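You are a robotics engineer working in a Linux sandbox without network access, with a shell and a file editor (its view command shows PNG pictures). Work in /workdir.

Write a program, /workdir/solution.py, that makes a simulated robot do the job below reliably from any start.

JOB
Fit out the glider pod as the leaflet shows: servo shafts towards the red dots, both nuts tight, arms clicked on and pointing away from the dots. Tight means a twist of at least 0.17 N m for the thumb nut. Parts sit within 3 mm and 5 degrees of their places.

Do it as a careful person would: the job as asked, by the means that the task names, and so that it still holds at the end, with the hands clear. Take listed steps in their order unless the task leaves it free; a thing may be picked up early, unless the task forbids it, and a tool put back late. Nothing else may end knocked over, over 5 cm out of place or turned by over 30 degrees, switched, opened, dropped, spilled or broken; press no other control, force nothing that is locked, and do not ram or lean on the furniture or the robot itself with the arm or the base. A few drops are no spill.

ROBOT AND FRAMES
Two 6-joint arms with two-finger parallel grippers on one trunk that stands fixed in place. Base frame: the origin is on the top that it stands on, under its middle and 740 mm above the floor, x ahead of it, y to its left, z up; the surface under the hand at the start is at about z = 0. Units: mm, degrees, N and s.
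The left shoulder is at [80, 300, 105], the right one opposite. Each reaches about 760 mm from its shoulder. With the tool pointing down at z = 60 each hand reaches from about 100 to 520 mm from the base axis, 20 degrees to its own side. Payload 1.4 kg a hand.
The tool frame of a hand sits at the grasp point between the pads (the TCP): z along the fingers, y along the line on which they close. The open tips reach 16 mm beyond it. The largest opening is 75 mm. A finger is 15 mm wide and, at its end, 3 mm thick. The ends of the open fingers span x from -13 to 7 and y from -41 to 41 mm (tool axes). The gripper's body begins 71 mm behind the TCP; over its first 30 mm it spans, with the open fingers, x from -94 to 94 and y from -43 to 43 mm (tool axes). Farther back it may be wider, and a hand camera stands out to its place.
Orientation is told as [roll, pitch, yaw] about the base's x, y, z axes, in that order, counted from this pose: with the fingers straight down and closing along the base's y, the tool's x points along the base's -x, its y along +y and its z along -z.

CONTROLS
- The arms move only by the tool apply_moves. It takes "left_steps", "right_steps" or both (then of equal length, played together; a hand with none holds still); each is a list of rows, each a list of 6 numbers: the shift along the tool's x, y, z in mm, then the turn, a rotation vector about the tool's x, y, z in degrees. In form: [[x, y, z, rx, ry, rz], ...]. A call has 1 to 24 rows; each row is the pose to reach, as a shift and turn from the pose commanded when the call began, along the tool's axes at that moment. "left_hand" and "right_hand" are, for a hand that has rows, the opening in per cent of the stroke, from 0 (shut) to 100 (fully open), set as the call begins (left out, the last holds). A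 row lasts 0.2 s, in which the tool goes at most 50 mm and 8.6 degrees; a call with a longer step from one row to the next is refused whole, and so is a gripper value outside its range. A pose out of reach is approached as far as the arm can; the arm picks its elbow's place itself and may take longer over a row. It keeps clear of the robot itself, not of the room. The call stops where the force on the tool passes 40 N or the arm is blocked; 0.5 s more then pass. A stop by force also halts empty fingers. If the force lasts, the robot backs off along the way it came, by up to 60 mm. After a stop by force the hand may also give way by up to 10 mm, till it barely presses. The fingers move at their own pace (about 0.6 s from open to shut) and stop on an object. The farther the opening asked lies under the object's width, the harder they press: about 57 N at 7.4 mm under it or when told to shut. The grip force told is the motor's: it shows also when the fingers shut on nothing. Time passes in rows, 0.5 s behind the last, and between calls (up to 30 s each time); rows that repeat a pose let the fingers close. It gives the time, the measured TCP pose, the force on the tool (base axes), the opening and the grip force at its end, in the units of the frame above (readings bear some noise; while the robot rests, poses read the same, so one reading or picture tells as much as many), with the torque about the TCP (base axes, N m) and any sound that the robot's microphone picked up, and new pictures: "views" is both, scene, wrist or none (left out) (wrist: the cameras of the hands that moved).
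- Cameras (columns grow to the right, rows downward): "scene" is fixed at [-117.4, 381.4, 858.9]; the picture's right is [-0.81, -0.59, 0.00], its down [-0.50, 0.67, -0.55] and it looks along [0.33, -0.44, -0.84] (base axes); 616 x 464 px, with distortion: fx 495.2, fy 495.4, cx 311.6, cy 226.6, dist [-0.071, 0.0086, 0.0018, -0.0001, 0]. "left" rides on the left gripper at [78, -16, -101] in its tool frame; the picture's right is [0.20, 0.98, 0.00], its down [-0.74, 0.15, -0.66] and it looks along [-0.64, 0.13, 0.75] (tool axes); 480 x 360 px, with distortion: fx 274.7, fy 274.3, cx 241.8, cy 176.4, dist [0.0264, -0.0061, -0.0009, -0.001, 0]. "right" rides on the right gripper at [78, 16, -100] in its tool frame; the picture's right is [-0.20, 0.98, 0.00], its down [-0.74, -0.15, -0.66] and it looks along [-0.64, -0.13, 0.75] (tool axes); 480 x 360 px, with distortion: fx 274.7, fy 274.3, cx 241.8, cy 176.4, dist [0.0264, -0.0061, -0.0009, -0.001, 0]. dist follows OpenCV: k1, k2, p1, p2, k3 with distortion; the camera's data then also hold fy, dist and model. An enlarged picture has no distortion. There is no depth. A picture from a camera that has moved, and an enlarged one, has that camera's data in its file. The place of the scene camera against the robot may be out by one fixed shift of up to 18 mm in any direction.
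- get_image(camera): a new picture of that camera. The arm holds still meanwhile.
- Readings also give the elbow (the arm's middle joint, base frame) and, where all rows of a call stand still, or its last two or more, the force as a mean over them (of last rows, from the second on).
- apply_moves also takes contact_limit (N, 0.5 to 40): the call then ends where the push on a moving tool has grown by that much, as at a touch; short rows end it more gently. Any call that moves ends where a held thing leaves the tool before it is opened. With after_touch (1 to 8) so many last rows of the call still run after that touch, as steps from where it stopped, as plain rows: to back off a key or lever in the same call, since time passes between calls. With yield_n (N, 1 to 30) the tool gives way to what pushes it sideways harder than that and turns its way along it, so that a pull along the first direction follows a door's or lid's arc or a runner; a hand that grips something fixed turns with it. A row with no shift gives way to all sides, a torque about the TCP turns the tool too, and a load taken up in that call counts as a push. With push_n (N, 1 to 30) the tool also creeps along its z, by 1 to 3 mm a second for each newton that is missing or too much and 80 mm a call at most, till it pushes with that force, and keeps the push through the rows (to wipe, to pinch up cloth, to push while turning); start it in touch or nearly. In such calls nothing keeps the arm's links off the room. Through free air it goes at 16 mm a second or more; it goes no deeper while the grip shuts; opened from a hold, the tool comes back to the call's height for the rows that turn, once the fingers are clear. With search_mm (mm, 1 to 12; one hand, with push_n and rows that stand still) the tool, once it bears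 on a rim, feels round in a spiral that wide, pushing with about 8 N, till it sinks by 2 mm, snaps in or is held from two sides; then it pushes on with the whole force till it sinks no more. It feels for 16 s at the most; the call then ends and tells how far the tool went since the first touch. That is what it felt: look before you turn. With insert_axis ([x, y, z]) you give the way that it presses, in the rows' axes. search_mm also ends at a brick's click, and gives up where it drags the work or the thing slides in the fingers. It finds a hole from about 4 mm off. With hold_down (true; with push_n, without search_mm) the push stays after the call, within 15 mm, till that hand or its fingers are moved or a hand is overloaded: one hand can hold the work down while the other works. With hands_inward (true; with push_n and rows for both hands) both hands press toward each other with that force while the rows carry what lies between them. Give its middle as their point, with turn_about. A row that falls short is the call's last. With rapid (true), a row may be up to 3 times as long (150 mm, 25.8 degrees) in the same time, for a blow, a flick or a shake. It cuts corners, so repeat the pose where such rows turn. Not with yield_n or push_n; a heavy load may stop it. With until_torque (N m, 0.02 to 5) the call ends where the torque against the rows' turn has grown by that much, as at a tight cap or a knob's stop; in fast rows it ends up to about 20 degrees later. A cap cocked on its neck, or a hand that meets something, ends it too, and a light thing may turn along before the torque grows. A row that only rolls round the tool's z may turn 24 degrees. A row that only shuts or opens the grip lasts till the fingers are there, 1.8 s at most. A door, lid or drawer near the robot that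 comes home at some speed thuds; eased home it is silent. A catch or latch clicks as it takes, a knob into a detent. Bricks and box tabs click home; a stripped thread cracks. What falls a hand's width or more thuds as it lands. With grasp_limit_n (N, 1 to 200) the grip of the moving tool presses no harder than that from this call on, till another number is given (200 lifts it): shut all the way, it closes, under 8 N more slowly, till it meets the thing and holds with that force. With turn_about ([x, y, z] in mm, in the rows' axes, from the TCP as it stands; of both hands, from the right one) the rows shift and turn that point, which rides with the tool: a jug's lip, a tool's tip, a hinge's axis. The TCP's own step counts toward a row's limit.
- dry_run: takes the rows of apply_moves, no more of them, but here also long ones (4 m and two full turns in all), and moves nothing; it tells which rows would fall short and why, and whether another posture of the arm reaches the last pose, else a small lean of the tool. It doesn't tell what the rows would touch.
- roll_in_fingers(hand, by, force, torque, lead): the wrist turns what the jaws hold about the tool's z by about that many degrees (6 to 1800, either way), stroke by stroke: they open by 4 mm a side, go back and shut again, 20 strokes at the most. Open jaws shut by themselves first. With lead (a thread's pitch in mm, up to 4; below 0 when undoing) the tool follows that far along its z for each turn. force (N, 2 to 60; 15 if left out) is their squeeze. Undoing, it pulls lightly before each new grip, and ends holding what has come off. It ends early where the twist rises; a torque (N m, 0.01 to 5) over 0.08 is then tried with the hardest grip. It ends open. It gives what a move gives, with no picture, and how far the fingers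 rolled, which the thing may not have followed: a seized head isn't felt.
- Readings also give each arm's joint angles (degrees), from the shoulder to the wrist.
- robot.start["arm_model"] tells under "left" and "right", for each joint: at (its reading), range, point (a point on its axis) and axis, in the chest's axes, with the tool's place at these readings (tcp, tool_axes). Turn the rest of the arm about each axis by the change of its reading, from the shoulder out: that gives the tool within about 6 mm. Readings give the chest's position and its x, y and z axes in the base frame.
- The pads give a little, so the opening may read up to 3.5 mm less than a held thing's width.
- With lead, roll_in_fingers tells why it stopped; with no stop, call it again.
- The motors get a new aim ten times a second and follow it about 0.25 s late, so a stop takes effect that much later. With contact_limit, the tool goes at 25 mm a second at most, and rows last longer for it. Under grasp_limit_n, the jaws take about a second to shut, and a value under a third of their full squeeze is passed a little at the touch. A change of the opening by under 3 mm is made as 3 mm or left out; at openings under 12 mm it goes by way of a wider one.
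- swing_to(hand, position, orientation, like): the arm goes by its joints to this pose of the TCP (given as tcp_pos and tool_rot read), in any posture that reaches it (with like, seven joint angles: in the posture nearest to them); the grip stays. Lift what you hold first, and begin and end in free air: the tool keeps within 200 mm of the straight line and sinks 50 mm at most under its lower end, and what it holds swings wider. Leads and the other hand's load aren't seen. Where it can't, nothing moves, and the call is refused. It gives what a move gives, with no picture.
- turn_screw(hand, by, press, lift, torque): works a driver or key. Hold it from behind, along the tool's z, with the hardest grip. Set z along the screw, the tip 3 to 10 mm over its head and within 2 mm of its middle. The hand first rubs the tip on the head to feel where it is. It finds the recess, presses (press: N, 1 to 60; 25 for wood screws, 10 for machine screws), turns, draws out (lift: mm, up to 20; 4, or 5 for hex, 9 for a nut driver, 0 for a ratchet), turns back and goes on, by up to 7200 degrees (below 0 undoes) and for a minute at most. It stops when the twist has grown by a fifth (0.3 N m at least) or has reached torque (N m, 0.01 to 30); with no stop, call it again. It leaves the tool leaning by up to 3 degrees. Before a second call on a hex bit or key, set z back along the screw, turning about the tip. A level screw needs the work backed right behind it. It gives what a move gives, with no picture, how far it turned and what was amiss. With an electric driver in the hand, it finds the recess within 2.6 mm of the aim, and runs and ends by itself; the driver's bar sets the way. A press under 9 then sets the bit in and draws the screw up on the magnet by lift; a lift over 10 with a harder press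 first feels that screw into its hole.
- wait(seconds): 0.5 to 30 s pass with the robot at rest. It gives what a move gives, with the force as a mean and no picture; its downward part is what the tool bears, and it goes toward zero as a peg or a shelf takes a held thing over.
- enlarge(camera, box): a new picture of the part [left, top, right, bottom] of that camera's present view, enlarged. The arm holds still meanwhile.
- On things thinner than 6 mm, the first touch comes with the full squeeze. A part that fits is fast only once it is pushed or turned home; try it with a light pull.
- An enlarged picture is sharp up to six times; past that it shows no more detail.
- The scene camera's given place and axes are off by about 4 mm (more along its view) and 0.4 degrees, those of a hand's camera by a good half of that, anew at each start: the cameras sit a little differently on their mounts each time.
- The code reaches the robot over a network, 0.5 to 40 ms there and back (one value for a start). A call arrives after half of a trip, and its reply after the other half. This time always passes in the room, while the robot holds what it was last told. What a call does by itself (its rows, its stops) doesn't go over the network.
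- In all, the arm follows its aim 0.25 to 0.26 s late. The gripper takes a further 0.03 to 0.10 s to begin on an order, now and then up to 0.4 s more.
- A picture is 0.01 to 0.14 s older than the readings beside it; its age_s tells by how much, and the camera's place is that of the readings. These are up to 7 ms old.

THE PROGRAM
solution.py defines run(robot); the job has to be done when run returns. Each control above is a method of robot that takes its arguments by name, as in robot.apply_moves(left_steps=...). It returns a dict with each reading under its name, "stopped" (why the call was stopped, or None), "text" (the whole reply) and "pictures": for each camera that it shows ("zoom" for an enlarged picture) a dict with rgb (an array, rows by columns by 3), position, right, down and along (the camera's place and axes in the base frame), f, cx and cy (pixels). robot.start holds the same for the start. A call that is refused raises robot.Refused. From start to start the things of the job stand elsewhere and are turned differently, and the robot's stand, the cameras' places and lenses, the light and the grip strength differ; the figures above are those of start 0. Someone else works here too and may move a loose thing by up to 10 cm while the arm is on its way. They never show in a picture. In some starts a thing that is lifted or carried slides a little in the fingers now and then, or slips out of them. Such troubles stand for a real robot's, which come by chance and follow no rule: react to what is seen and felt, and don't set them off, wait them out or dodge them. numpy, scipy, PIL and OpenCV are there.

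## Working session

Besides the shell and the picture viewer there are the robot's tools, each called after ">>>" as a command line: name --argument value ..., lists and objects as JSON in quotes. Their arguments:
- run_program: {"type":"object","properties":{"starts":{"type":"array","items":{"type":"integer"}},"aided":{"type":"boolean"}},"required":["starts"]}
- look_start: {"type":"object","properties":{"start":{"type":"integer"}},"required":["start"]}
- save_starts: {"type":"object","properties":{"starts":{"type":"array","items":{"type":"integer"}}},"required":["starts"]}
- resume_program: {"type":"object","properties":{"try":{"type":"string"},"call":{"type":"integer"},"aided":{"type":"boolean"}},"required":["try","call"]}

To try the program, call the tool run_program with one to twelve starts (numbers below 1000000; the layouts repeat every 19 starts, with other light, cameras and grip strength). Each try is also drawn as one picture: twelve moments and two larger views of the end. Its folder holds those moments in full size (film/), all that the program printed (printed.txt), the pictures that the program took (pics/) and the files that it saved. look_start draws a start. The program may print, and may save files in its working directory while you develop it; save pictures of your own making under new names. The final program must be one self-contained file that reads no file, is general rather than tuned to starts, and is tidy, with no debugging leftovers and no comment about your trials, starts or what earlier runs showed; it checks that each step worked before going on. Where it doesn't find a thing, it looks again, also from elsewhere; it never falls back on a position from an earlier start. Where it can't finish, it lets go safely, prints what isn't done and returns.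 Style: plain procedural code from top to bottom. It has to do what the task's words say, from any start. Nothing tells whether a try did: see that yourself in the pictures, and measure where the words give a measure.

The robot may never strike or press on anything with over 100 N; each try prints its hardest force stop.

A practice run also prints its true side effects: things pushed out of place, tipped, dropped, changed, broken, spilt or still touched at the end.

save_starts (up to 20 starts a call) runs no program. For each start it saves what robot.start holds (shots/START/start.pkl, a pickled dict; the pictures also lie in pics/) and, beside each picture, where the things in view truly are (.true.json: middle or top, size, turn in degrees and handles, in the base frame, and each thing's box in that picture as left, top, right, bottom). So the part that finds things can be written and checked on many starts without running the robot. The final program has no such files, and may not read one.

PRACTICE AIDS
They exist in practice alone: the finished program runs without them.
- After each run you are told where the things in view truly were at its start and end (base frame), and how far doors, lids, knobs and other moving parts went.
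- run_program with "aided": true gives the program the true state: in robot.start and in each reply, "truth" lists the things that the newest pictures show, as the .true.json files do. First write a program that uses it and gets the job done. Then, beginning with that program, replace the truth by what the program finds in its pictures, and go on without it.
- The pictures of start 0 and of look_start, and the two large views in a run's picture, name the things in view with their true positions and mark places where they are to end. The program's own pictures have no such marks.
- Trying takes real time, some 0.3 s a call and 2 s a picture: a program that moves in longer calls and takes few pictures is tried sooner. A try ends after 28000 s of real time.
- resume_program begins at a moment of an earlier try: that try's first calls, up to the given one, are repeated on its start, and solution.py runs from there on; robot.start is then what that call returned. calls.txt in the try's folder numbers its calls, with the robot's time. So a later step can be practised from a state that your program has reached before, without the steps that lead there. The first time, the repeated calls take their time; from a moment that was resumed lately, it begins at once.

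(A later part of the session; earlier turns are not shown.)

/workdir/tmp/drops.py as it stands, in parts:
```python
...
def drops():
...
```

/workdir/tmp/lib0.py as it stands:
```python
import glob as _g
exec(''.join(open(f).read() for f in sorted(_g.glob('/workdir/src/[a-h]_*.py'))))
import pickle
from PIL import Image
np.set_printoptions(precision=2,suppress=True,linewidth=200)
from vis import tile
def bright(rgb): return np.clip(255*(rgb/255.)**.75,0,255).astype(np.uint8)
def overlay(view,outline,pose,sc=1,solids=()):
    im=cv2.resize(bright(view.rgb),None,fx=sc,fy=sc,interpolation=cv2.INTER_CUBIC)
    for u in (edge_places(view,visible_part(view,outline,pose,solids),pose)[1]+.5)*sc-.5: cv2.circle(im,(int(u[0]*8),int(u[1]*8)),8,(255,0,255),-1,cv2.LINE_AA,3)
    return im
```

View /workdir/tmp/a.png

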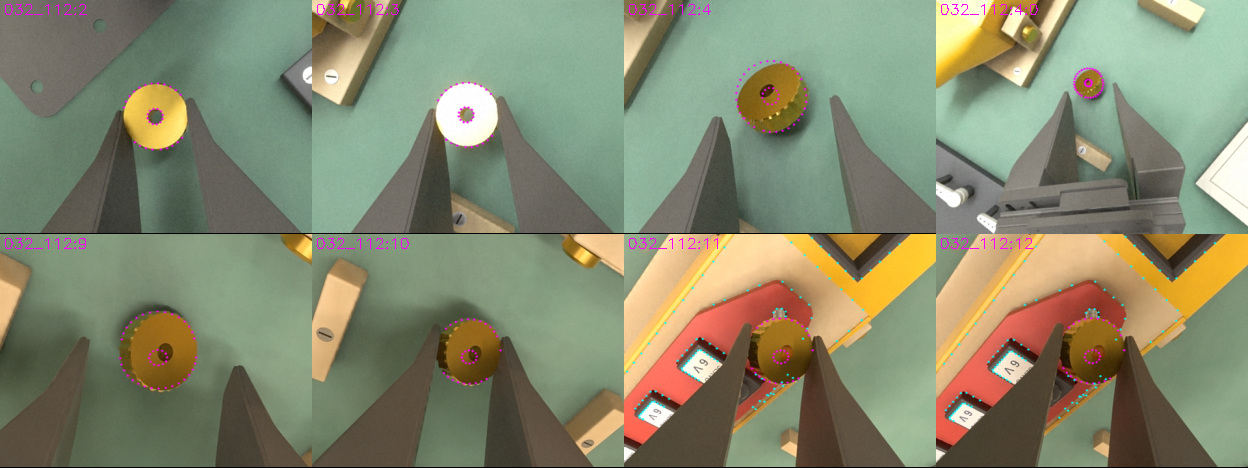

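```bash
cd /workdir/tmp
cat drops.py; cat ../src/x_drop.py; OMP_NUM_THREADS=1 python - <<'E'
from drops import *
for d in drops(): print(str(d)[:200] if not isinstance(d,(tuple,list)) else [str(x)[:120] for x in d if not isinstance(x,list)])
E
```

```text
from lib0 import *
import re,json
def drops():
    out=[]
    for s in (112,116,130,131,133,137):
        V,F,job=pickle.load(open(f'/workdir/runs/024_start{s}/views.pkl','rb'));kind=None;last=0
        for l in open(f'/workdir/runs/024_start{s}/log.txt'):
            m=re.search(r' v(\d+) find_held',l)
            if m: last=int(m[1])
            if l.startswith('DROP'):
                kind=l.split()[1];place=np.array(re.search(r'\[(.*)\]',l)[1].split(),float);cur=dict(s=s,kind=kind,place=place,job=job,views=V[last+1:last+3],i=last+1,T=[]);out.append(cur)
            m=re.match(r'  T v(\d+) (.*?) (\[.*?\]) (\S+) (\S+)',l)
            if m: cur['T'].append((json.loads(m[3]),float(m[4]),float(m[5])))
    return out
if __name__=='__main__':
    ims=[]
    for d in drops():
        if not d['views'] or d['kind']=='frame': continue
        v=d['views'][0][1];rgb=cv2.GaussianBlur(v.rgb.astype(np.float32),(0,0),1)
        ch=rgb/(rgb.sum(2,keepdims=True)+1);tc=np.median(ch[table_colour(rgb)],0)
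        m=(norm(ch-tc,axis=2)>0.055).astype(np.uint8)
        im=bright(v.rgb).copy();cv2.drawContours(im,cv2.findContours(m,1,1)[0],-1,(255,0,255),1)
        cv2.putText(im,'%d v%d'%(d['s'],d['i']),(3,24),0,0.9,(255,255,0),2)
        ims.append(cv2.resize(im,(240,180),interpolation=cv2.INTER_AREA))
    tile(ims[:42],7)

def run(robot):
    job=new_job(robot)
    try:
        take_stock(job);seed=int(abs(job.pod.pose[0,3])*1000);rng=np.random.default_rng(seed)
        for k,(kind,goal) in enumerate(goals(job.pod.pose)):
            ways=[w for w in (plan(job,t,goal) for t in job.things if t.kind==kind and t.state=='loose') if w]
            if not ways: say('noway',kind);continue
            way=job.way=min(ways,key=lambda w:w.cost);hand,thing=way.hand,way.thing
            say('WAY #%d'%NCALL[0],kind,hand.name,way.grip.width,way.grip.lean,way.final,thing.pose[:3,3])
            if not pick(job,way): empty_hand(job,way);continue
            low=kind=='frame' or (kind in('arm','nut') and k%2==0 and k!=8)
            height=16 if low else 55;az=rng.uniform(0,2*np.pi) if kind in('arm','nut') else 0;tilt=0 if low else rng.uniform(30,60)*rng.choice([-1,1])
            end=None
            if kind=='frame': places=[thing.pose[:3,3]*(1,1,0)+(d,0,0) for d in (85,70)]
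            else: places=[p for p in free_places(job,thing,thing.pose[:3,3]*(1,1,0)) if on_map(job.free_distance,p)>45]
            for place in places:
                for roll in (0,45,-45,90,-90):
                    for sg in (1,-1):
                        pose=shifted(*place[:2],height,rz=yaw_of(thing.pose) if kind=='frame' else bearing(hand,place)+roll-yaw_of(way.grip.pose@DOWN))@shifted(rx=sg*tilt*np.cos(az),ry=sg*tilt*np.sin(az))
                        tool=pose@inv(thing.in_hand);pts=carried(tool,hand_points(75,thing))
                        if end is None and pts[:,2].min()>8 and clearance(job,pts)>12 and lifted(hand,tool) is not None: end=solve(hand,tool,2)
                if end is not None: break
            if end is None: say('noplace',kind);empty_hand(job,way);continue
            travel(job,hand,end);stand(job,hand,3,way.grip.width+(5 if low else 20));hand.held=None;thing.state='fitted'
            thing.pose=shifted(*place[:2],rz=yaw_of(thing.pose))
            say('DROP',kind,height,tilt,place,float(yaw_of(thing.pose)))
            for roll in (0,50):
                tool=shifted(*place[:2],85,rz=bearing(hand,place)+roll*hand.side)@DOWN
                if travel(job,hand,lifted(hand,tool,70),75):
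                    look(job,hand,place+(0,0,8),55)
                    for t in LAST.get('truth',[]):
                        if kind in t['name'] and (kind!='servo' or 'arm' not in t['name']) and norm(np.array(t['centre'][:2])-place[:2])<70: say('  T v%d'%(len(VIEWS)-1),t['name'],t['centre'],t['yaw'],t['tilt'],t['size'],t['foot_top_z'])
            for o in job.hands: park(job,o)
    finally: dump(job)
{'s': 112, 'kind': 'servo', 'place': array([315.,  75.,   0.]), 'job': namespace(robot=None, hands=[namespace(name='left', side=1, real=[0, 1, 3, 4, 5, 6], tool_at=array([[ -1.  ,   0.  ,  -0.03, 396.
{'s': 112, 'kind': 'servo', 'place': array([330., 315.,   0.]), 'job': namespace(robot=None, hands=[namespace(name='left', side=1, real=[0, 1, 3, 4, 5, 6], tool_at=array([[ -1.  ,   0.  ,  -0.03, 396.
{'s': 112, 'kind': 'servo', 'place': array([345., 180.,   0.]), 'job': namespace(robot=None, hands=[namespace(name='left', side=1, real=[0, 1, 3, 4, 5, 6], tool_at=array([[ -1.  ,   0.  ,  -0.03, 396.
{'s': 112, 'kind': 'arm', 'place': array([ 375., -240.,    0.]), 'job': namespace(robot=None, hands=[namespace(name='left', side=1, real=[0, 1, 3, 4, 5, 6], tool_at=array([[ -1.  ,   0.  ,  -0.03, 396
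{'s': 112, 'kind': 'arm', 'place': array([ 375., -300.,    0.]), 'job': namespace(robot=None, hands=[namespace(name='left', side=1, real=[0, 1, 3, 4, 5, 6], tool_at=array([[ -1.  ,   0.  ,  -0.03, 396
{'s': 112, 'kind': 'arm', 'place': array([ 240., -390.,    0.]), 'job': namespace(robot=None, hands=[namespace(name='left', side=1, real=[0, 1, 3, 4, 5, 6], tool_at=array([[ -1.  ,   0.  ,  -0.03, 396
{'s': 112, 'kind': 'battery', 'place': array([285., 225.,   0.]), 'job': namespace(robot=None, hands=[namespace(name='left', side=1, real=[0, 1, 3, 4, 5, 6], tool_at=array([[ -1.  ,   0.  ,  -0.03, 39
{'s': 116, 'kind': 'servo', 'place': array([ 180., -150.,    0.]), 'job': namespace(robot=None, hands=[namespace(name='left', side=1, real=[0, 1, 3, 4, 5, 6], tool_at=array([[ -1.  ,   0.  ,  -0.02, 3
{'s': 116, 'kind': 'servo', 'place': array([345., 300.,   0.]), 'job': namespace(robot=None, hands=[namespace(name='left', side=1, real=[0, 1, 3, 4, 5, 6], tool_at=array([[ -1.  ,   0.  ,  -0.02, 397.
{'s': 116, 'kind': 'servo', 'place': array([465.,  75.,   0.]), 'job': namespace(robot=None, hands=[namespace(name='left', side=1, real=[0, 1, 3, 4, 5, 6], tool_at=array([[ -1.  ,   0.  ,  -0.02, 397.
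{'s': 116, 'kind': 'nut', 'place': array([ 135., -120.,    0.]), 'job': namespace(robot=None, hands=[namespace(name='left', side=1, real=[0, 1, 3, 4, 5, 6], tool_at=array([[ -1.  ,   0.  ,  -0.02, 397
{'s': 116, 'kind': 'nut', 'place': array([ 450., -270.,    0.]), 'job': namespace(robot=None, hands=[namespace(name='left', side=1, real=[0, 1, 3, 4, 5, 6], tool_at=array([[ -1.  ,   0.  ,  -0.02, 397
{'s': 116, 'kind': 'arm', 'place': array([ 315., -345.,    0.]), 'job': namespace(robot=None, hands=[namespace(name='left', side=1, real=[0, 1, 3, 4, 5, 6], tool_at=array([[ -1.  ,   0.  ,  -0.02, 397
{'s': 116, 'kind': 'arm', 'place': array([ 375., -360.,    0.]), 'job': namespace(robot=None, hands=[namespace(name='left', side=1, real=[0, 1, 3, 4, 5, 6], tool_at=array([[ -1.  ,   0.  ,  -0.02, 397
{'s': 116, 'kind': 'arm', 'place': array([ 180., -255.,    0.]), 'job': namespace(robot=None, hands=[namespace(name='left', side=1, real=[0, 1, 3, 4, 5, 6], tool_at=array([[ -1.  ,   0.  ,  -0.02, 397
{'s': 116, 'kind': 'battery', 'place': array([465., 255.,   0.]), 'job': namespace(robot=None, hands=[namespace(name='left', side=1, real=[0, 1, 3, 4, 5, 6], tool_at=array([[ -1.  ,   0.  ,  -0.02, 39
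{'s': 130, 'kind': 'servo', 'place': array([465.,  90.,   0.]), 'job': namespace(robot=None, hands=[namespace(name='left', side=1, real=[0, 1, 3, 4, 5, 6], tool_at=array([[ -1.  ,   0.  ,  -0.03, 395.
{'s': 130, 'kind': 'servo', 'place': array([390., 135.,   0.]), 'job': namespace(robot=None, hands=[namespace(name='left', side=1, real=[0, 1, 3, 4, 5, 6], tool_at=array([[ -1.  ,   0.  ,  -0.03, 395.
{'s': 130, 'kind': 'servo', 'place': array([465., 165.,   0.]), 'job': namespace(robot=None, hands=[namespace(name='left', side=1, real=[0, 1, 3, 4, 5, 6], tool_at=array([[ -1.  ,   0.  ,  -0.03, 395.
{'s': 130, 'kind': 'frame', 'place': array([ 476.57, -115.21,    0.  ]), 'job': namespace(robot=None, hands=[namespace(name='left', side=1, real=[0, 1, 3, 4, 5, 6], tool_at=array([[ -1.  ,   0.  ,  -0
{'s': 130, 'kind': 'nut', 'place': array([ 255., -420.,    0.]), 'job': namespace(robot=None, hands=[namespace(name='left', side=1, real=[0, 1, 3, 4, 5, 6], tool_at=array([[ -1.  ,   0.  ,  -0.03, 395
{'s': 130, 'kind': 'nut', 'place': array([ 450., -360.,    0.]), 'job': namespace(robot=None, hands=[namespace(name='left', side=1, real=[0, 1, 3, 4, 5, 6], tool_at=array([[ -1.  ,   0.  ,  -0.03, 395
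{'s': 130, 'kind': 'arm', 'place': array([ 345., -210.,    0.]), 'job': namespace(robot=None, hands=[namespace(name='left', side=1, real=[0, 1, 3, 4, 5, 6], tool_at=array([[ -1.  ,   0.  ,  -0.03, 395
{'s': 130, 'kind': 'arm', 'place': array([ 330., -375.,    0.]), 'job': namespace(robot=None, hands=[namespace(name='left', side=1, real=[0, 1, 3, 4, 5, 6], tool_at=array([[ -1.  ,   0.  ,  -0.03, 395
{'s': 130, 'kind': 'arm', 'place': array([ 195., -300.,    0.]), 'job': namespace(robot=None, hands=[namespace(name='left', side=1, real=[0, 1, 3, 4, 5, 6], tool_at=array([[ -1.  ,   0.  ,  -0.03, 395
{'s': 131, 'kind': 'servo', 'place': array([360., 225.,   0.]), 'job': namespace(robot=None, hands=[namespace(name='left', side=1, real=[0, 1, 3, 4, 5, 6], tool_at=array([[ -1.  ,   0.  ,  -0.03, 396.
{'s': 131, 'kind': 'servo', 'place': array([315., 330.,   0.]), 'job': namespace(robot=None, hands=[namespace(name='left', side=1, real=[0, 1, 3, 4, 5, 6], tool_at=array([[ -1.  ,   0.  ,  -0.03, 396.
{'s': 131, 'kind': 'servo', 'place': array([345.,  75.,   0.]), 'job': namespace(robot=None, hands=[namespace(name='left', side=1, real=[0, 1, 3, 4, 5, 6], tool_at=array([[ -1.  ,   0.  ,  -0.03, 396.
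{'s': 131, 'kind': 'arm', 'place': array([ 375., -240.,    0.]), 'job': namespace(robot=None, hands=[namespace(name='left', side=1, real=[0, 1, 3, 4, 5, 6], tool_at=array([[ -1.  ,   0.  ,  -0.03, 396
{'s': 131, 'kind': 'arm', 'place': array([ 375., -300.,    0.]), 'job': namespace(robot=None, hands=[namespace(name='left', side=1, real=[0, 1, 3, 4, 5, 6], tool_at=array([[ -1.  ,   0.  ,  -0.03, 396
{'s': 131, 'kind': 'arm', 'place': array([ 195., -390.,    0.]), 'job': namespace(robot=None, hands=[namespace(name='left', side=1, real=[0, 1, 3, 4, 5, 6], tool_at=array([[ -1.  ,   0.  ,  -0.03, 396
{'s': 131, 'kind': 'battery', 'place': array([285., 225.,   0.]), 'job': namespace(robot=None, hands=[namespace(name='left', side=1, real=[0, 1, 3, 4, 5, 6], tool_at=array([[ -1.  ,   0.  ,  -0.03, 39
{'s': 133, 'kind': 'servo', 'place': array([330., 240.,   0.]), 'job': namespace(robot=None, hands=[namespace(name='left', side=1, real=[0, 1, 3, 4, 5, 6], tool_at=array([[ -1.  ,  -0.  ,  -0.02, 397.
{'s': 133, 'kind': 'servo', 'place': array([375., 165.,   0.]), 'job': namespace(robot=None, hands=[namespace(name='left', side=1, real=[0, 1, 3, 4, 5, 6], tool_at=array([[ -1.  ,  -0.  ,  -0.02, 397.
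{'s': 133, 'kind': 'servo', 'place': array([405., -75.,   0.]), 'job': namespace(robot=None, hands=[namespace(name='left', side=1, real=[0, 1, 3, 4, 5, 6], tool_at=array([[ -1.  ,  -0.  ,  -0.02, 397.
{'s': 133, 'kind': 'nut', 'place': array([ 360., -330.,    0.]), 'job': namespace(robot=None, hands=[namespace(name='left', side=1, real=[0, 1, 3, 4, 5, 6], tool_at=array([[ -1.  ,  -0.  ,  -0.02, 397
{'s': 133, 'kind': 'nut', 'place': array([ 225., -420.,    0.]), 'job': namespace(robot=None, hands=[namespace(name='left', side=1, real=[0, 1, 3, 4, 5, 6], tool_at=array([[ -1.  ,  -0.  ,  -0.02, 397
{'s': 133, 'kind': 'arm', 'place': array([ 375., -195.,    0.]), 'job': namespace(robot=None, hands=[namespace(name='left', side=1, real=[0, 1, 3, 4, 5, 6], tool_at=array([[ -1.  ,  -0.  ,  -0.02, 397
{'s': 133, 'kind': 'arm', 'place': array([ 180., -345.,    0.]), 'job': namespace(robot=None, hands=[namespace(name='left', side=1, real=[0, 1, 3, 4, 5, 6], tool_at=array([[ -1.  ,  -0.  ,  -0.02, 397
{'s': 133, 'kind': 'arm', 'place': array([ 315., -360.,    0.]), 'job': namespace(robot=None, hands=[namespace(name='left', side=1, real=[0, 1, 3, 4, 5, 6], tool_at=array([[ -1.  ,  -0.  ,  -0.02, 397
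{'s': 133, 'kind': 'battery', 'place': array([225., 285.,   0.]), 'job': namespace(robot=None, hands=[namespace(name='left', side=1, real=[0, 1, 3, 4, 5, 6], tool_at=array([[ -1.  ,  -0.  ,  -0.02, 39
{'s': 137, 'kind': 'servo', 'place': array([390., 150.,   0.]), 'job': namespace(robot=None, hands=[namespace(name='left', side=1, real=[0, 1, 3, 4, 5, 6], tool_at=array([[ -1.  ,   0.  ,  -0.02, 398.
{'s': 137, 'kind': 'servo', 'place': array([405.,  30.,   0.]), 'job': namespace(robot=None, hands=[namespace(name='left', side=1, real=[0, 1, 3, 4, 5, 6], tool_at=array([[ -1.  ,   0.  ,  -0.02, 398.
{'s': 137, 'kind': 'servo', 'place': array([465., -30.,   0.]), 'job': namespace(robot=None, hands=[namespace(name='left', side=1, real=[0, 1, 3, 4, 5, 6], tool_at=array([[ -1.  ,   0.  ,  -0.02, 398.
{'s': 137, 'kind': 'frame', 'place': array([ 500.2 , -180.28,    0.  ]), 'job': namespace(robot=None, hands=[namespace(name='left', side=1, real=[0, 1, 3, 4, 5, 6], tool_at=array([[ -1.  ,   0.  ,  -0
{'s': 137, 'kind': 'nut', 'place': array([ 180., -375.,    0.]), 'job': namespace(robot=None, hands=[namespace(name='left', side=1, real=[0, 1, 3, 4, 5, 6], tool_at=array([[ -1.  ,   0.  ,  -0.02, 398
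{'s': 137, 'kind': 'nut', 'place': array([180., -75.,   0.]), 'job': namespace(robot=None, hands=[namespace(name='left', side=1, real=[0, 1, 3, 4, 5, 6], tool_at=array([[ -1.  ,   0.  ,  -0.02, 398.7 
{'s': 137, 'kind': 'arm', 'place': array([ 210., -330.,    0.]), 'job': namespace(robot=None, hands=[namespace(name='left', side=1, real=[0, 1, 3, 4, 5, 6], tool_at=array([[ -1.  ,   0.  ,  -0.02, 398
{'s': 137, 'kind': 'arm', 'place': array([ 210., -420.,    0.]), 'job': namespace(robot=None, hands=[namespace(name='left', side=1, real=[0, 1, 3, 4, 5, 6], tool_at=array([[ -1.  ,   0.  ,  -0.02, 398
{'s': 137, 'kind': 'arm', 'place': array([ 135., -405.,    0.]), 'job': namespace(robot=None, hands=[namespace(name='left', side=1, real=[0, 1, 3, 4, 5, 6], tool_at=array([[ -1.  ,   0.  ,  -0.02, 398
```

```bash
cd /workdir && ls && wc -l src/*.py && cat build.sh dev.sh
```

```text
__pycache__
build.sh
dev.sh
pics
runs
shots
solution.py
src
src_020
src_022
src_025
start0
tmp
  176 src/a_base.py
  134 src/b_edges.py
  204 src/c_vision.py
  225 src/d_motion.py
  256 src/e_find.py
  239 src/f_handle.py
  172 src/g_fit.py
   87 src/h_main.py
   44 src/x_dev.py
   35 src/x_drop.py
   20 src/x_dry.py
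   60 src/x_exp.py
   30 src/x_pos.py
    1 src/x_res.py
   16 src/x_t1.py
 1699 total
#!/bin/bash
# build.sh [extra dev files]: concatenates the sources into solution.py
cd /workdir
cat src/[a-h]_*.py "$@" > solution.py && python -m py_compile solution.py && wc -l solution.py
#!/bin/bash
# dev.sh [RUN CALL]: builds the logging version, optionally resuming from a checkpoint
cd /workdir
if [ -n "$1" ]; then echo "RESUME=('$1',$2)" > src/x_res.py; else echo "RESUME=None" > src/x_res.py; fi
./build.sh src/x_dev.py src/x_exp.py src/x_res.py; date
```

```bash
cd /workdir && cat src/a_base.py src/b_edges.py
```

```text
"""Fits out the glider pod: servos, clamp frame, thumb nuts, servo arms and battery.

Poses are 4 x 4 matrices in the base frame (mm). A hand has a read pose, which the motors report,
and a true pose, which is worked out from what its camera sees of the pod.
"""
from types import SimpleNamespace

import cv2
import numpy as np
from scipy.ndimage import maximum_filter1d
from scipy.optimize import least_squares
from scipy.spatial.transform import Rotation

inv, norm = np.linalg.inv, np.linalg.norm


# ---------------------------------------------------------------- poses

def shifted(x=0.0, y=0.0, z=0.0, rx=0.0, ry=0.0, rz=0.0):
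    """The pose of a shift and a rotation vector in degrees."""
    pose = np.eye(4)
    pose[:3, :3] = cv2.Rodrigues(np.radians([rx, ry, rz]))[0]
    pose[:3, 3] = x, y, z
    return pose


def as_step(pose):
    """The six numbers that shifted() turns into this pose."""
    return np.r_[pose[:3, 3], Rotation.from_matrix(pose[:3, :3]).as_rotvec(degrees=True)]


def turned_about(point, turn):
    pose = shifted(0, 0, 0, *turn)
    pose[:3, 3] = point - pose[:3, :3] @ point
    return pose


def carried(pose, points):
    return np.asarray(points, float) @ pose[:3, :3].T + pose[:3, 3]


def yaw_of(pose):
    return np.degrees(np.arctan2(pose[1, 0], pose[0, 0]))


def tilt_of(pose):
    return np.degrees(np.arccos(min(1.0, abs(pose[2, 2]))))


def levelled(pose):
    return shifted(*pose[:3, 3], rz=yaw_of(pose))


def raised(pose, height):
    return shifted(z=height) @ pose


def apart(one, other):
    """The level distance between two poses."""
    return norm(one[:2, 3] - other[:2, 3])


def wrapped(angle):
    return (angle + 180) % 360 - 180


DOWN = shifted(ry=180)   # the tool with its fingers down and its camera looking along +x


# ---------------------------------------------------------------- the arms' kinematics

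CAMERA_PLACE = {"left": (78.3, -15.8, -100.7), "right": (78.3, 15.8, -100.7)}
# Spread of the errors: six joint offsets, four joints' sag, the base's shift and tilt, the camera's seat.
ERROR_SPREAD = np.r_[3, 1.5, 1.5, 2, 2, 2.5, 0.2, 0.3, 1.0, 1.0, 16, 16, 4, 0.8, 0.8, 1.5, 0.7, 1.0, [0.3] * 3]


def new_hand(start, name):
    model = start["arm_model"][name]
    real = [i for i, axis in enumerate(model["axis"]) if any(axis)]
    chest = np.array(start["chest position"])
    axes = np.array(model["axis"])[real]
    tool = np.eye(4)
    tool[:3, :3] = Rotation.from_matrix(np.array(model["tool_axes"]).T).as_matrix()
    tool[:3, 3] = chest + model["tcp"]
    hand = SimpleNamespace(
        name=name, side=1 if name == "left" else -1, real=real, tool_at=tool,
        at=np.array(model["at"])[real], limits=np.array(model["range"])[real],
        points=np.array(model["point"])[real] + chest, axes=axes / norm(axes, axis=1)[:, None],
        errors=np.zeros(len(ERROR_SPREAD)), sightings=[], patch=np.eye(4), held=None)
    take_readings(hand, start)
    hand.mount = inv(hand.read) @ stated_camera(start["pictures"][name])
    hand.mount[:3, 3] = CAMERA_PLACE[name]
    return hand


def take_readings(hand, reply):
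    hand.read = shifted(*reply[hand.name + "_tcp_pos"])
    hand.read[:3, :3] = Rotation.from_euler("xyz", reply[hand.name + "_tool_rot"], degrees=True).as_matrix()
    hand.read = hand.read @ DOWN
    hand.joints = np.array(reply[hand.name + "_joint angles"])[hand.real]
    hand.width = reply[hand.name + "_gripper_width"]
    if hand.held:
        hand.held.pose = true_tool(hand) @ hand.held.in_hand


def stated_camera(picture):
    pose = shifted(*picture["position"])
    pose[:3, :3] = Rotation.from_matrix(np.c_[picture["right"], picture["down"], picture["along"]]).as_matrix()
    return pose


def chain(hand, joints):
    """The tool's pose at these joint angles, and a point on each joint's axis and its direction."""
    pose, points, axes = np.eye(4), [], []
    for point, axis, angle in zip(hand.points, hand.axes, joints - hand.at):
        points.append(pose[:3, :3] @ point + pose[:3, 3])
        axes.append(pose[:3, :3] @ axis)
        pose = pose @ turned_about(point, axis * angle)
    return pose @ hand.tool_at, np.array(points), np.array(axes)


def arm_error(posture, errors):
    """What takes a read pose to the true one in this posture, as chain() gives it."""
    tool, points, axes = posture
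    weight_at = carried(tool, (-35, 0, -120))
    loads = np.cross(weight_at - points, (0, 0, -0.012))
    angles = errors[:6] + np.r_[0, errors[6:10], 0] * (loads * axes).sum(1)
    pose = shifted(*errors[10:13]) @ turned_about(points[0], (*errors[13:15], 0))
    for point, axis, angle in zip(points, axes, angles):
        pose = pose @ turned_about(point, axis * angle)
    return pose


def true_pose(hand, posture, read):
    return hand.patch @ arm_error(posture, hand.errors) @ read @ shifted(*hand.errors[15:])


def true_tool(hand):
    return true_pose(hand, chain(hand, hand.joints), hand.read)


def bearing(hand, point):
    """The direction from the arm's base to a point, in degrees."""
    return np.degrees(np.arctan2(point[1] - hand.points[0, 1], point[0] - hand.points[0, 0]))


def solve(hand, pose, margin=3.0):
    """The joint angles that bring the true tool to this pose, or None where they come within the margin of a limit."""
    azimuth = bearing(hand, carried(pose, (-44, 0, 0)))
    roll = wrapped(yaw_of(pose @ DOWN) - azimuth)
    if abs(roll) > 150:
        return None
    joints = np.array([azimuth * hand.axes[0, 2], 25, 85, 60, 90, roll * hand.axes[5, 2]])
    for _ in range(10):
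        tool, points, axes = posture = chain(hand, joints)
        now = true_pose(hand, posture, tool)
        miss = np.r_[pose[:3, 3] - now[:3, 3], np.degrees(cv2.Rodrigues(pose[:3, :3] @ now[:3, :3].T)[0][:, 0])]
        if abs(miss).max() < 0.1:
            inside = (joints > hand.limits[:, 0] + margin) & (joints < hand.limits[:, 1] - margin)
            return joints if inside.all() and 30 < joints[2] < 150 and 25 < joints[4] < 155 else None
        slopes = np.r_[np.radians(np.cross(axes, now[:3, 3] - points)).T, axes.T]
        step = np.linalg.lstsq(slopes, miss, rcond=None)[0]
        joints = joints + step * min(1, 30 / abs(step).max())
    return None


def calibrate(hand):
    """Fits the arm's errors to all places where its camera was found to be."""
    def misses(errors):
        rows = [errors / ERROR_SPREAD]
        for posture, read, seen in hand.sightings:
            miss = as_step(inv(seen) @ arm_error(posture, errors) @ read @ shifted(*errors[15:]))
            rows.append(miss / (0.5, 0.5, 0.5, 0.2, 0.2, 0.15))
        return np.concatenate(rows)
    hand.errors = least_squares(misses, hand.errors, loss="soft_l1", f_scale=2.0, max_nfev=8).x
    hand.patch = np.eye(4)


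# ---------------------------------------------------------------- the things' outlines
# An outline is a list of edge points: place, direction along and inward, the height of the edge where its
# wall faces the camera, and the mix of red, green, blue and yellowness that rises from the outside to the inside.
# A solid is a box: its pose and its half sizes.

BRIGHT, DARK, ANY = np.array([1, 1, 1, 0]) / 3, np.array([-1, -1, -1, 0]) / 3, np.zeros(4)
RED, BLUE, BRASS = np.array([0.8, -0.8, 0, 0]), np.array([-0.25, -0.25, 0.8, 0]), np.array([0.7, 0, -0.7, 0])
YELLOW = np.array([0, 0, 0, 1])
DECK = 56.2
POCKETS = (-45, 0, 45)
STUDS = (-90, 90)
BAY = 152


def edge(start, end, height, colour, foot=None, gap=3.0):
    """Points along a level edge that has the inside on its left."""
    start, end = np.array(start, float), np.array(end, float)
    length = norm(end - start)
    count = max(2, round(length / gap))
    dx, dy = (end - start) / length
    return np.array([[*(start + (end - start) * (k + 0.5) / count), height, dx, dy, 0, -dy, dx, 0,
                      height if foot is None else foot, *colour] for k in range(count)])


def polygon(corners, height, colour, foot=None, gap=3.0):
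    return np.vstack([edge(a, b, height, colour, foot, gap) for a, b in zip(corners, corners[1:] + corners[:1])])


def box_corners(x, y, half_x, half_y):
    return [(x - half_x, y - half_y), (x + half_x, y - half_y), (x + half_x, y + half_y), (x - half_x, y + half_y)]


def circle(x, y, radius, height, colour, foot=None, count=12, arc=(0, 360)):
    angles = np.radians(arc[0] + (arc[1] - arc[0]) * (np.arange(count) + 0.5) / count)
    return np.array([[x + radius * c, y + radius * s, height, -s, c, 0, -c, -s, 0,
                      height if foot is None else foot, *colour] for c, s in zip(np.cos(angles), np.sin(angles))])


def ridge(corners, inward, colour, gap=2.0):
    """Points along a line through corners in space."""
    rows = []
    for start, end in zip(np.array(corners[:-1], float), np.array(corners[1:], float)):
        count = max(2, round(norm(end - start) / gap))
        for k in range(count):
            point = start + (end - start) * (k + 0.5) / count
            rows.append([*point, *(end - start) / norm(end - start), *inward, point[2], *colour])
    return np.array(rows)


def solid(xs, ys, zs):
    limits = np.array([xs, ys, zs], float)
    return shifted(*limits.mean(1)), abs(limits[:, 1] - limits[:, 0]) / 2


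def solids_at(kind, pose):
    return [(pose @ place, half) for place, half in SOLIDS[kind]]


def finger_outline(width):
    rows = []
    for side in (-1, 1):
        back = [(6.5, side * (width / 2 + y), z) for y, z in ((3.25, 12.4), (5.65, -0.7), (7.9, -12.1), (13.2, -24.6))]
        pad = [(x, side * width / 2, z) for x, z in ((4.5, 15), (-4.3, 14.9), (-6.1, 13), (-16.5, 1.4), (-23.5, -8.4))]
        rows += [ridge(back, (0, -side, 0), DARK), ridge(pad, (0, side, 0), DARK)]
    return np.vstack(rows)


def finger_sections(width, side):
    """The corners of a finger's cross-sections from its tip up, in the tool frame."""
    return np.array([[(x, side * (width / 2 + y), z) for x in (6.5, rear) for y in (0, thick)]
                     for z, rear, thick in ((15, -5.5, 3), (2, -17, 5.5), (-12, -29, 8), (-25, -42, 13), (-42, -62, 24),
                                            (-52, -94, 30), (-72, -94, 30))])


def pod_outline():
    rows = [polygon(box_corners(0, BAY, 18.4, 30), DECK, DARK, gap=5),
            polygon(box_corners(0, 2.5, 35, 112.5), DECK, BLUE, gap=8)]
    for y in POCKETS:
        rows += [polygon(box_corners(0, y, 20.3, 10.3), DECK, DARK), circle(31, y, 2.6, DECK, RED, count=8)]
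    return np.vstack(rows + [circle(0, y, 7, DECK + 1.5, BLUE, DECK) for y in STUDS])


def servo_outline():
    rows = [polygon(box_corners(-7.95, 0, 9.55, 8.05), 39.1, BRIGHT, gap=2), circle(10.1, 0, 2.45, 45.3, BRASS, 41.7, count=10)]
    for end in (-1, 1):
        rows += [circle(end * 24, y, 1.85, 29.4, BRASS, count=8) for y in (-4.8, 4.8)]
        for height, up in ((10.7, 1), (20.6, -1)):
            rows += [ridge([(-17, end * 10.1, height), (17, end * 10.1, height)], (0, 0, up), BLUE, 5),
                     ridge([(end * 20.1, -7, height), (end * 20.1, 7, height)], (0, 0, up), BLUE, 5)]
    return np.vstack(rows)


def frame_outline():
    corners = [(64, -28), (101, -11), (101, 11), (64, 28)]
    rows = [polygon(corners + [(-x, -y) for x, y in corners], 4, RED, 0, gap=6)]
    rows += [polygon(box_corners(x, 0, 10.65, 20.65), 0, -RED, 4, gap=4) for x in POCKETS]
    return np.vstack(rows + [circle(x, 0, 3, 4, DARK, count=8) for x in STUDS])


def nut_outline():
    return np.vstack([circle(0, 0, 12, 13, YELLOW, 5.4, count=32), circle(0, 0, 2.85, 13, ANY)])


def arm_outline():
    rows = [circle(0, 0, 5.8, 9.7, BRIGHT, 0, count=14, arc=(-120, 120)), edge((-27, 1), (-27, -1), 9.5, BRIGHT, 6.5),
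            edge((-6, 4.55), (-23, 2.9), 9.5, BRIGHT, 6.5, gap=2), edge((-23, -2.9), (-6, -4.55), 9.5, BRIGHT, 6.5, gap=2)]
    return np.vstack(rows + [circle(x, 0, 0.8, 9.5, DARK, count=4) for x in (-12, -16, -20, -24)])


def battery_outline():
    rows = []
    for end in (-1, 1):
        rows += [edge((end * 21, -end * 6), (end * 21, end * 6), 29, BRIGHT, gap=1.2),
                 edge((end * 18, end * 8.85), (-end * 18, end * 8.85), 29, BRIGHT, gap=2.5)]
    return np.vstack(rows)


OUTLINES = {"pod": pod_outline(), "servo": servo_outline(), "frame": frame_outline(), "nut": nut_outline(),
            "arm": arm_outline(), "battery": battery_outline()}
SOLIDS = {
    "pod": [solid((-38, 38), (-135, 185), (0, DECK)), solid((-24, 24), (-182, 236), (0, 50)), solid((-56, 56), (-137, 182), (0, 14)),
            solid((-56, 56), (-107, -83), (0, 46)), solid((-56, 56), (88, 112), (0, 46))]
    + [solid((-2.5, 2.5), (y - 2.5, y + 2.5), (DECK, DECK + 18.5)) for y in STUDS],
    "servo": [solid((-20, 20), (-10, 10), (0, 39)), solid((-27, 27), (-8.8, 8.8), (26.8, 29.4)),
              solid((8.5, 11.5), (-1.5, 1.5), (39, 45))],
    "frame": [solid((end * x0, end * x1), (-y, y), (0, 4)) for end in (-1, 1)
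              for x0, x1, y in ((9, 36, 28), (54, 70, 28), (70, 86, 22), (86, 101, 15))]
    + [solid((-66, 66), (side * 19, side * 29), (0, 4)) for side in (-1, 1)],
    "nut": [solid((-9, 9), (-9, 9), (0, 13))],
    "arm": [solid((-4.5, 4.5), (-4.5, 4.5), (0, 9.5)), solid((-26, 0), (-3, 3), (6.5, 9.5))],
    "battery": [solid((-26, 26), (-14.5, 14.5), (0, 29))],
}
```

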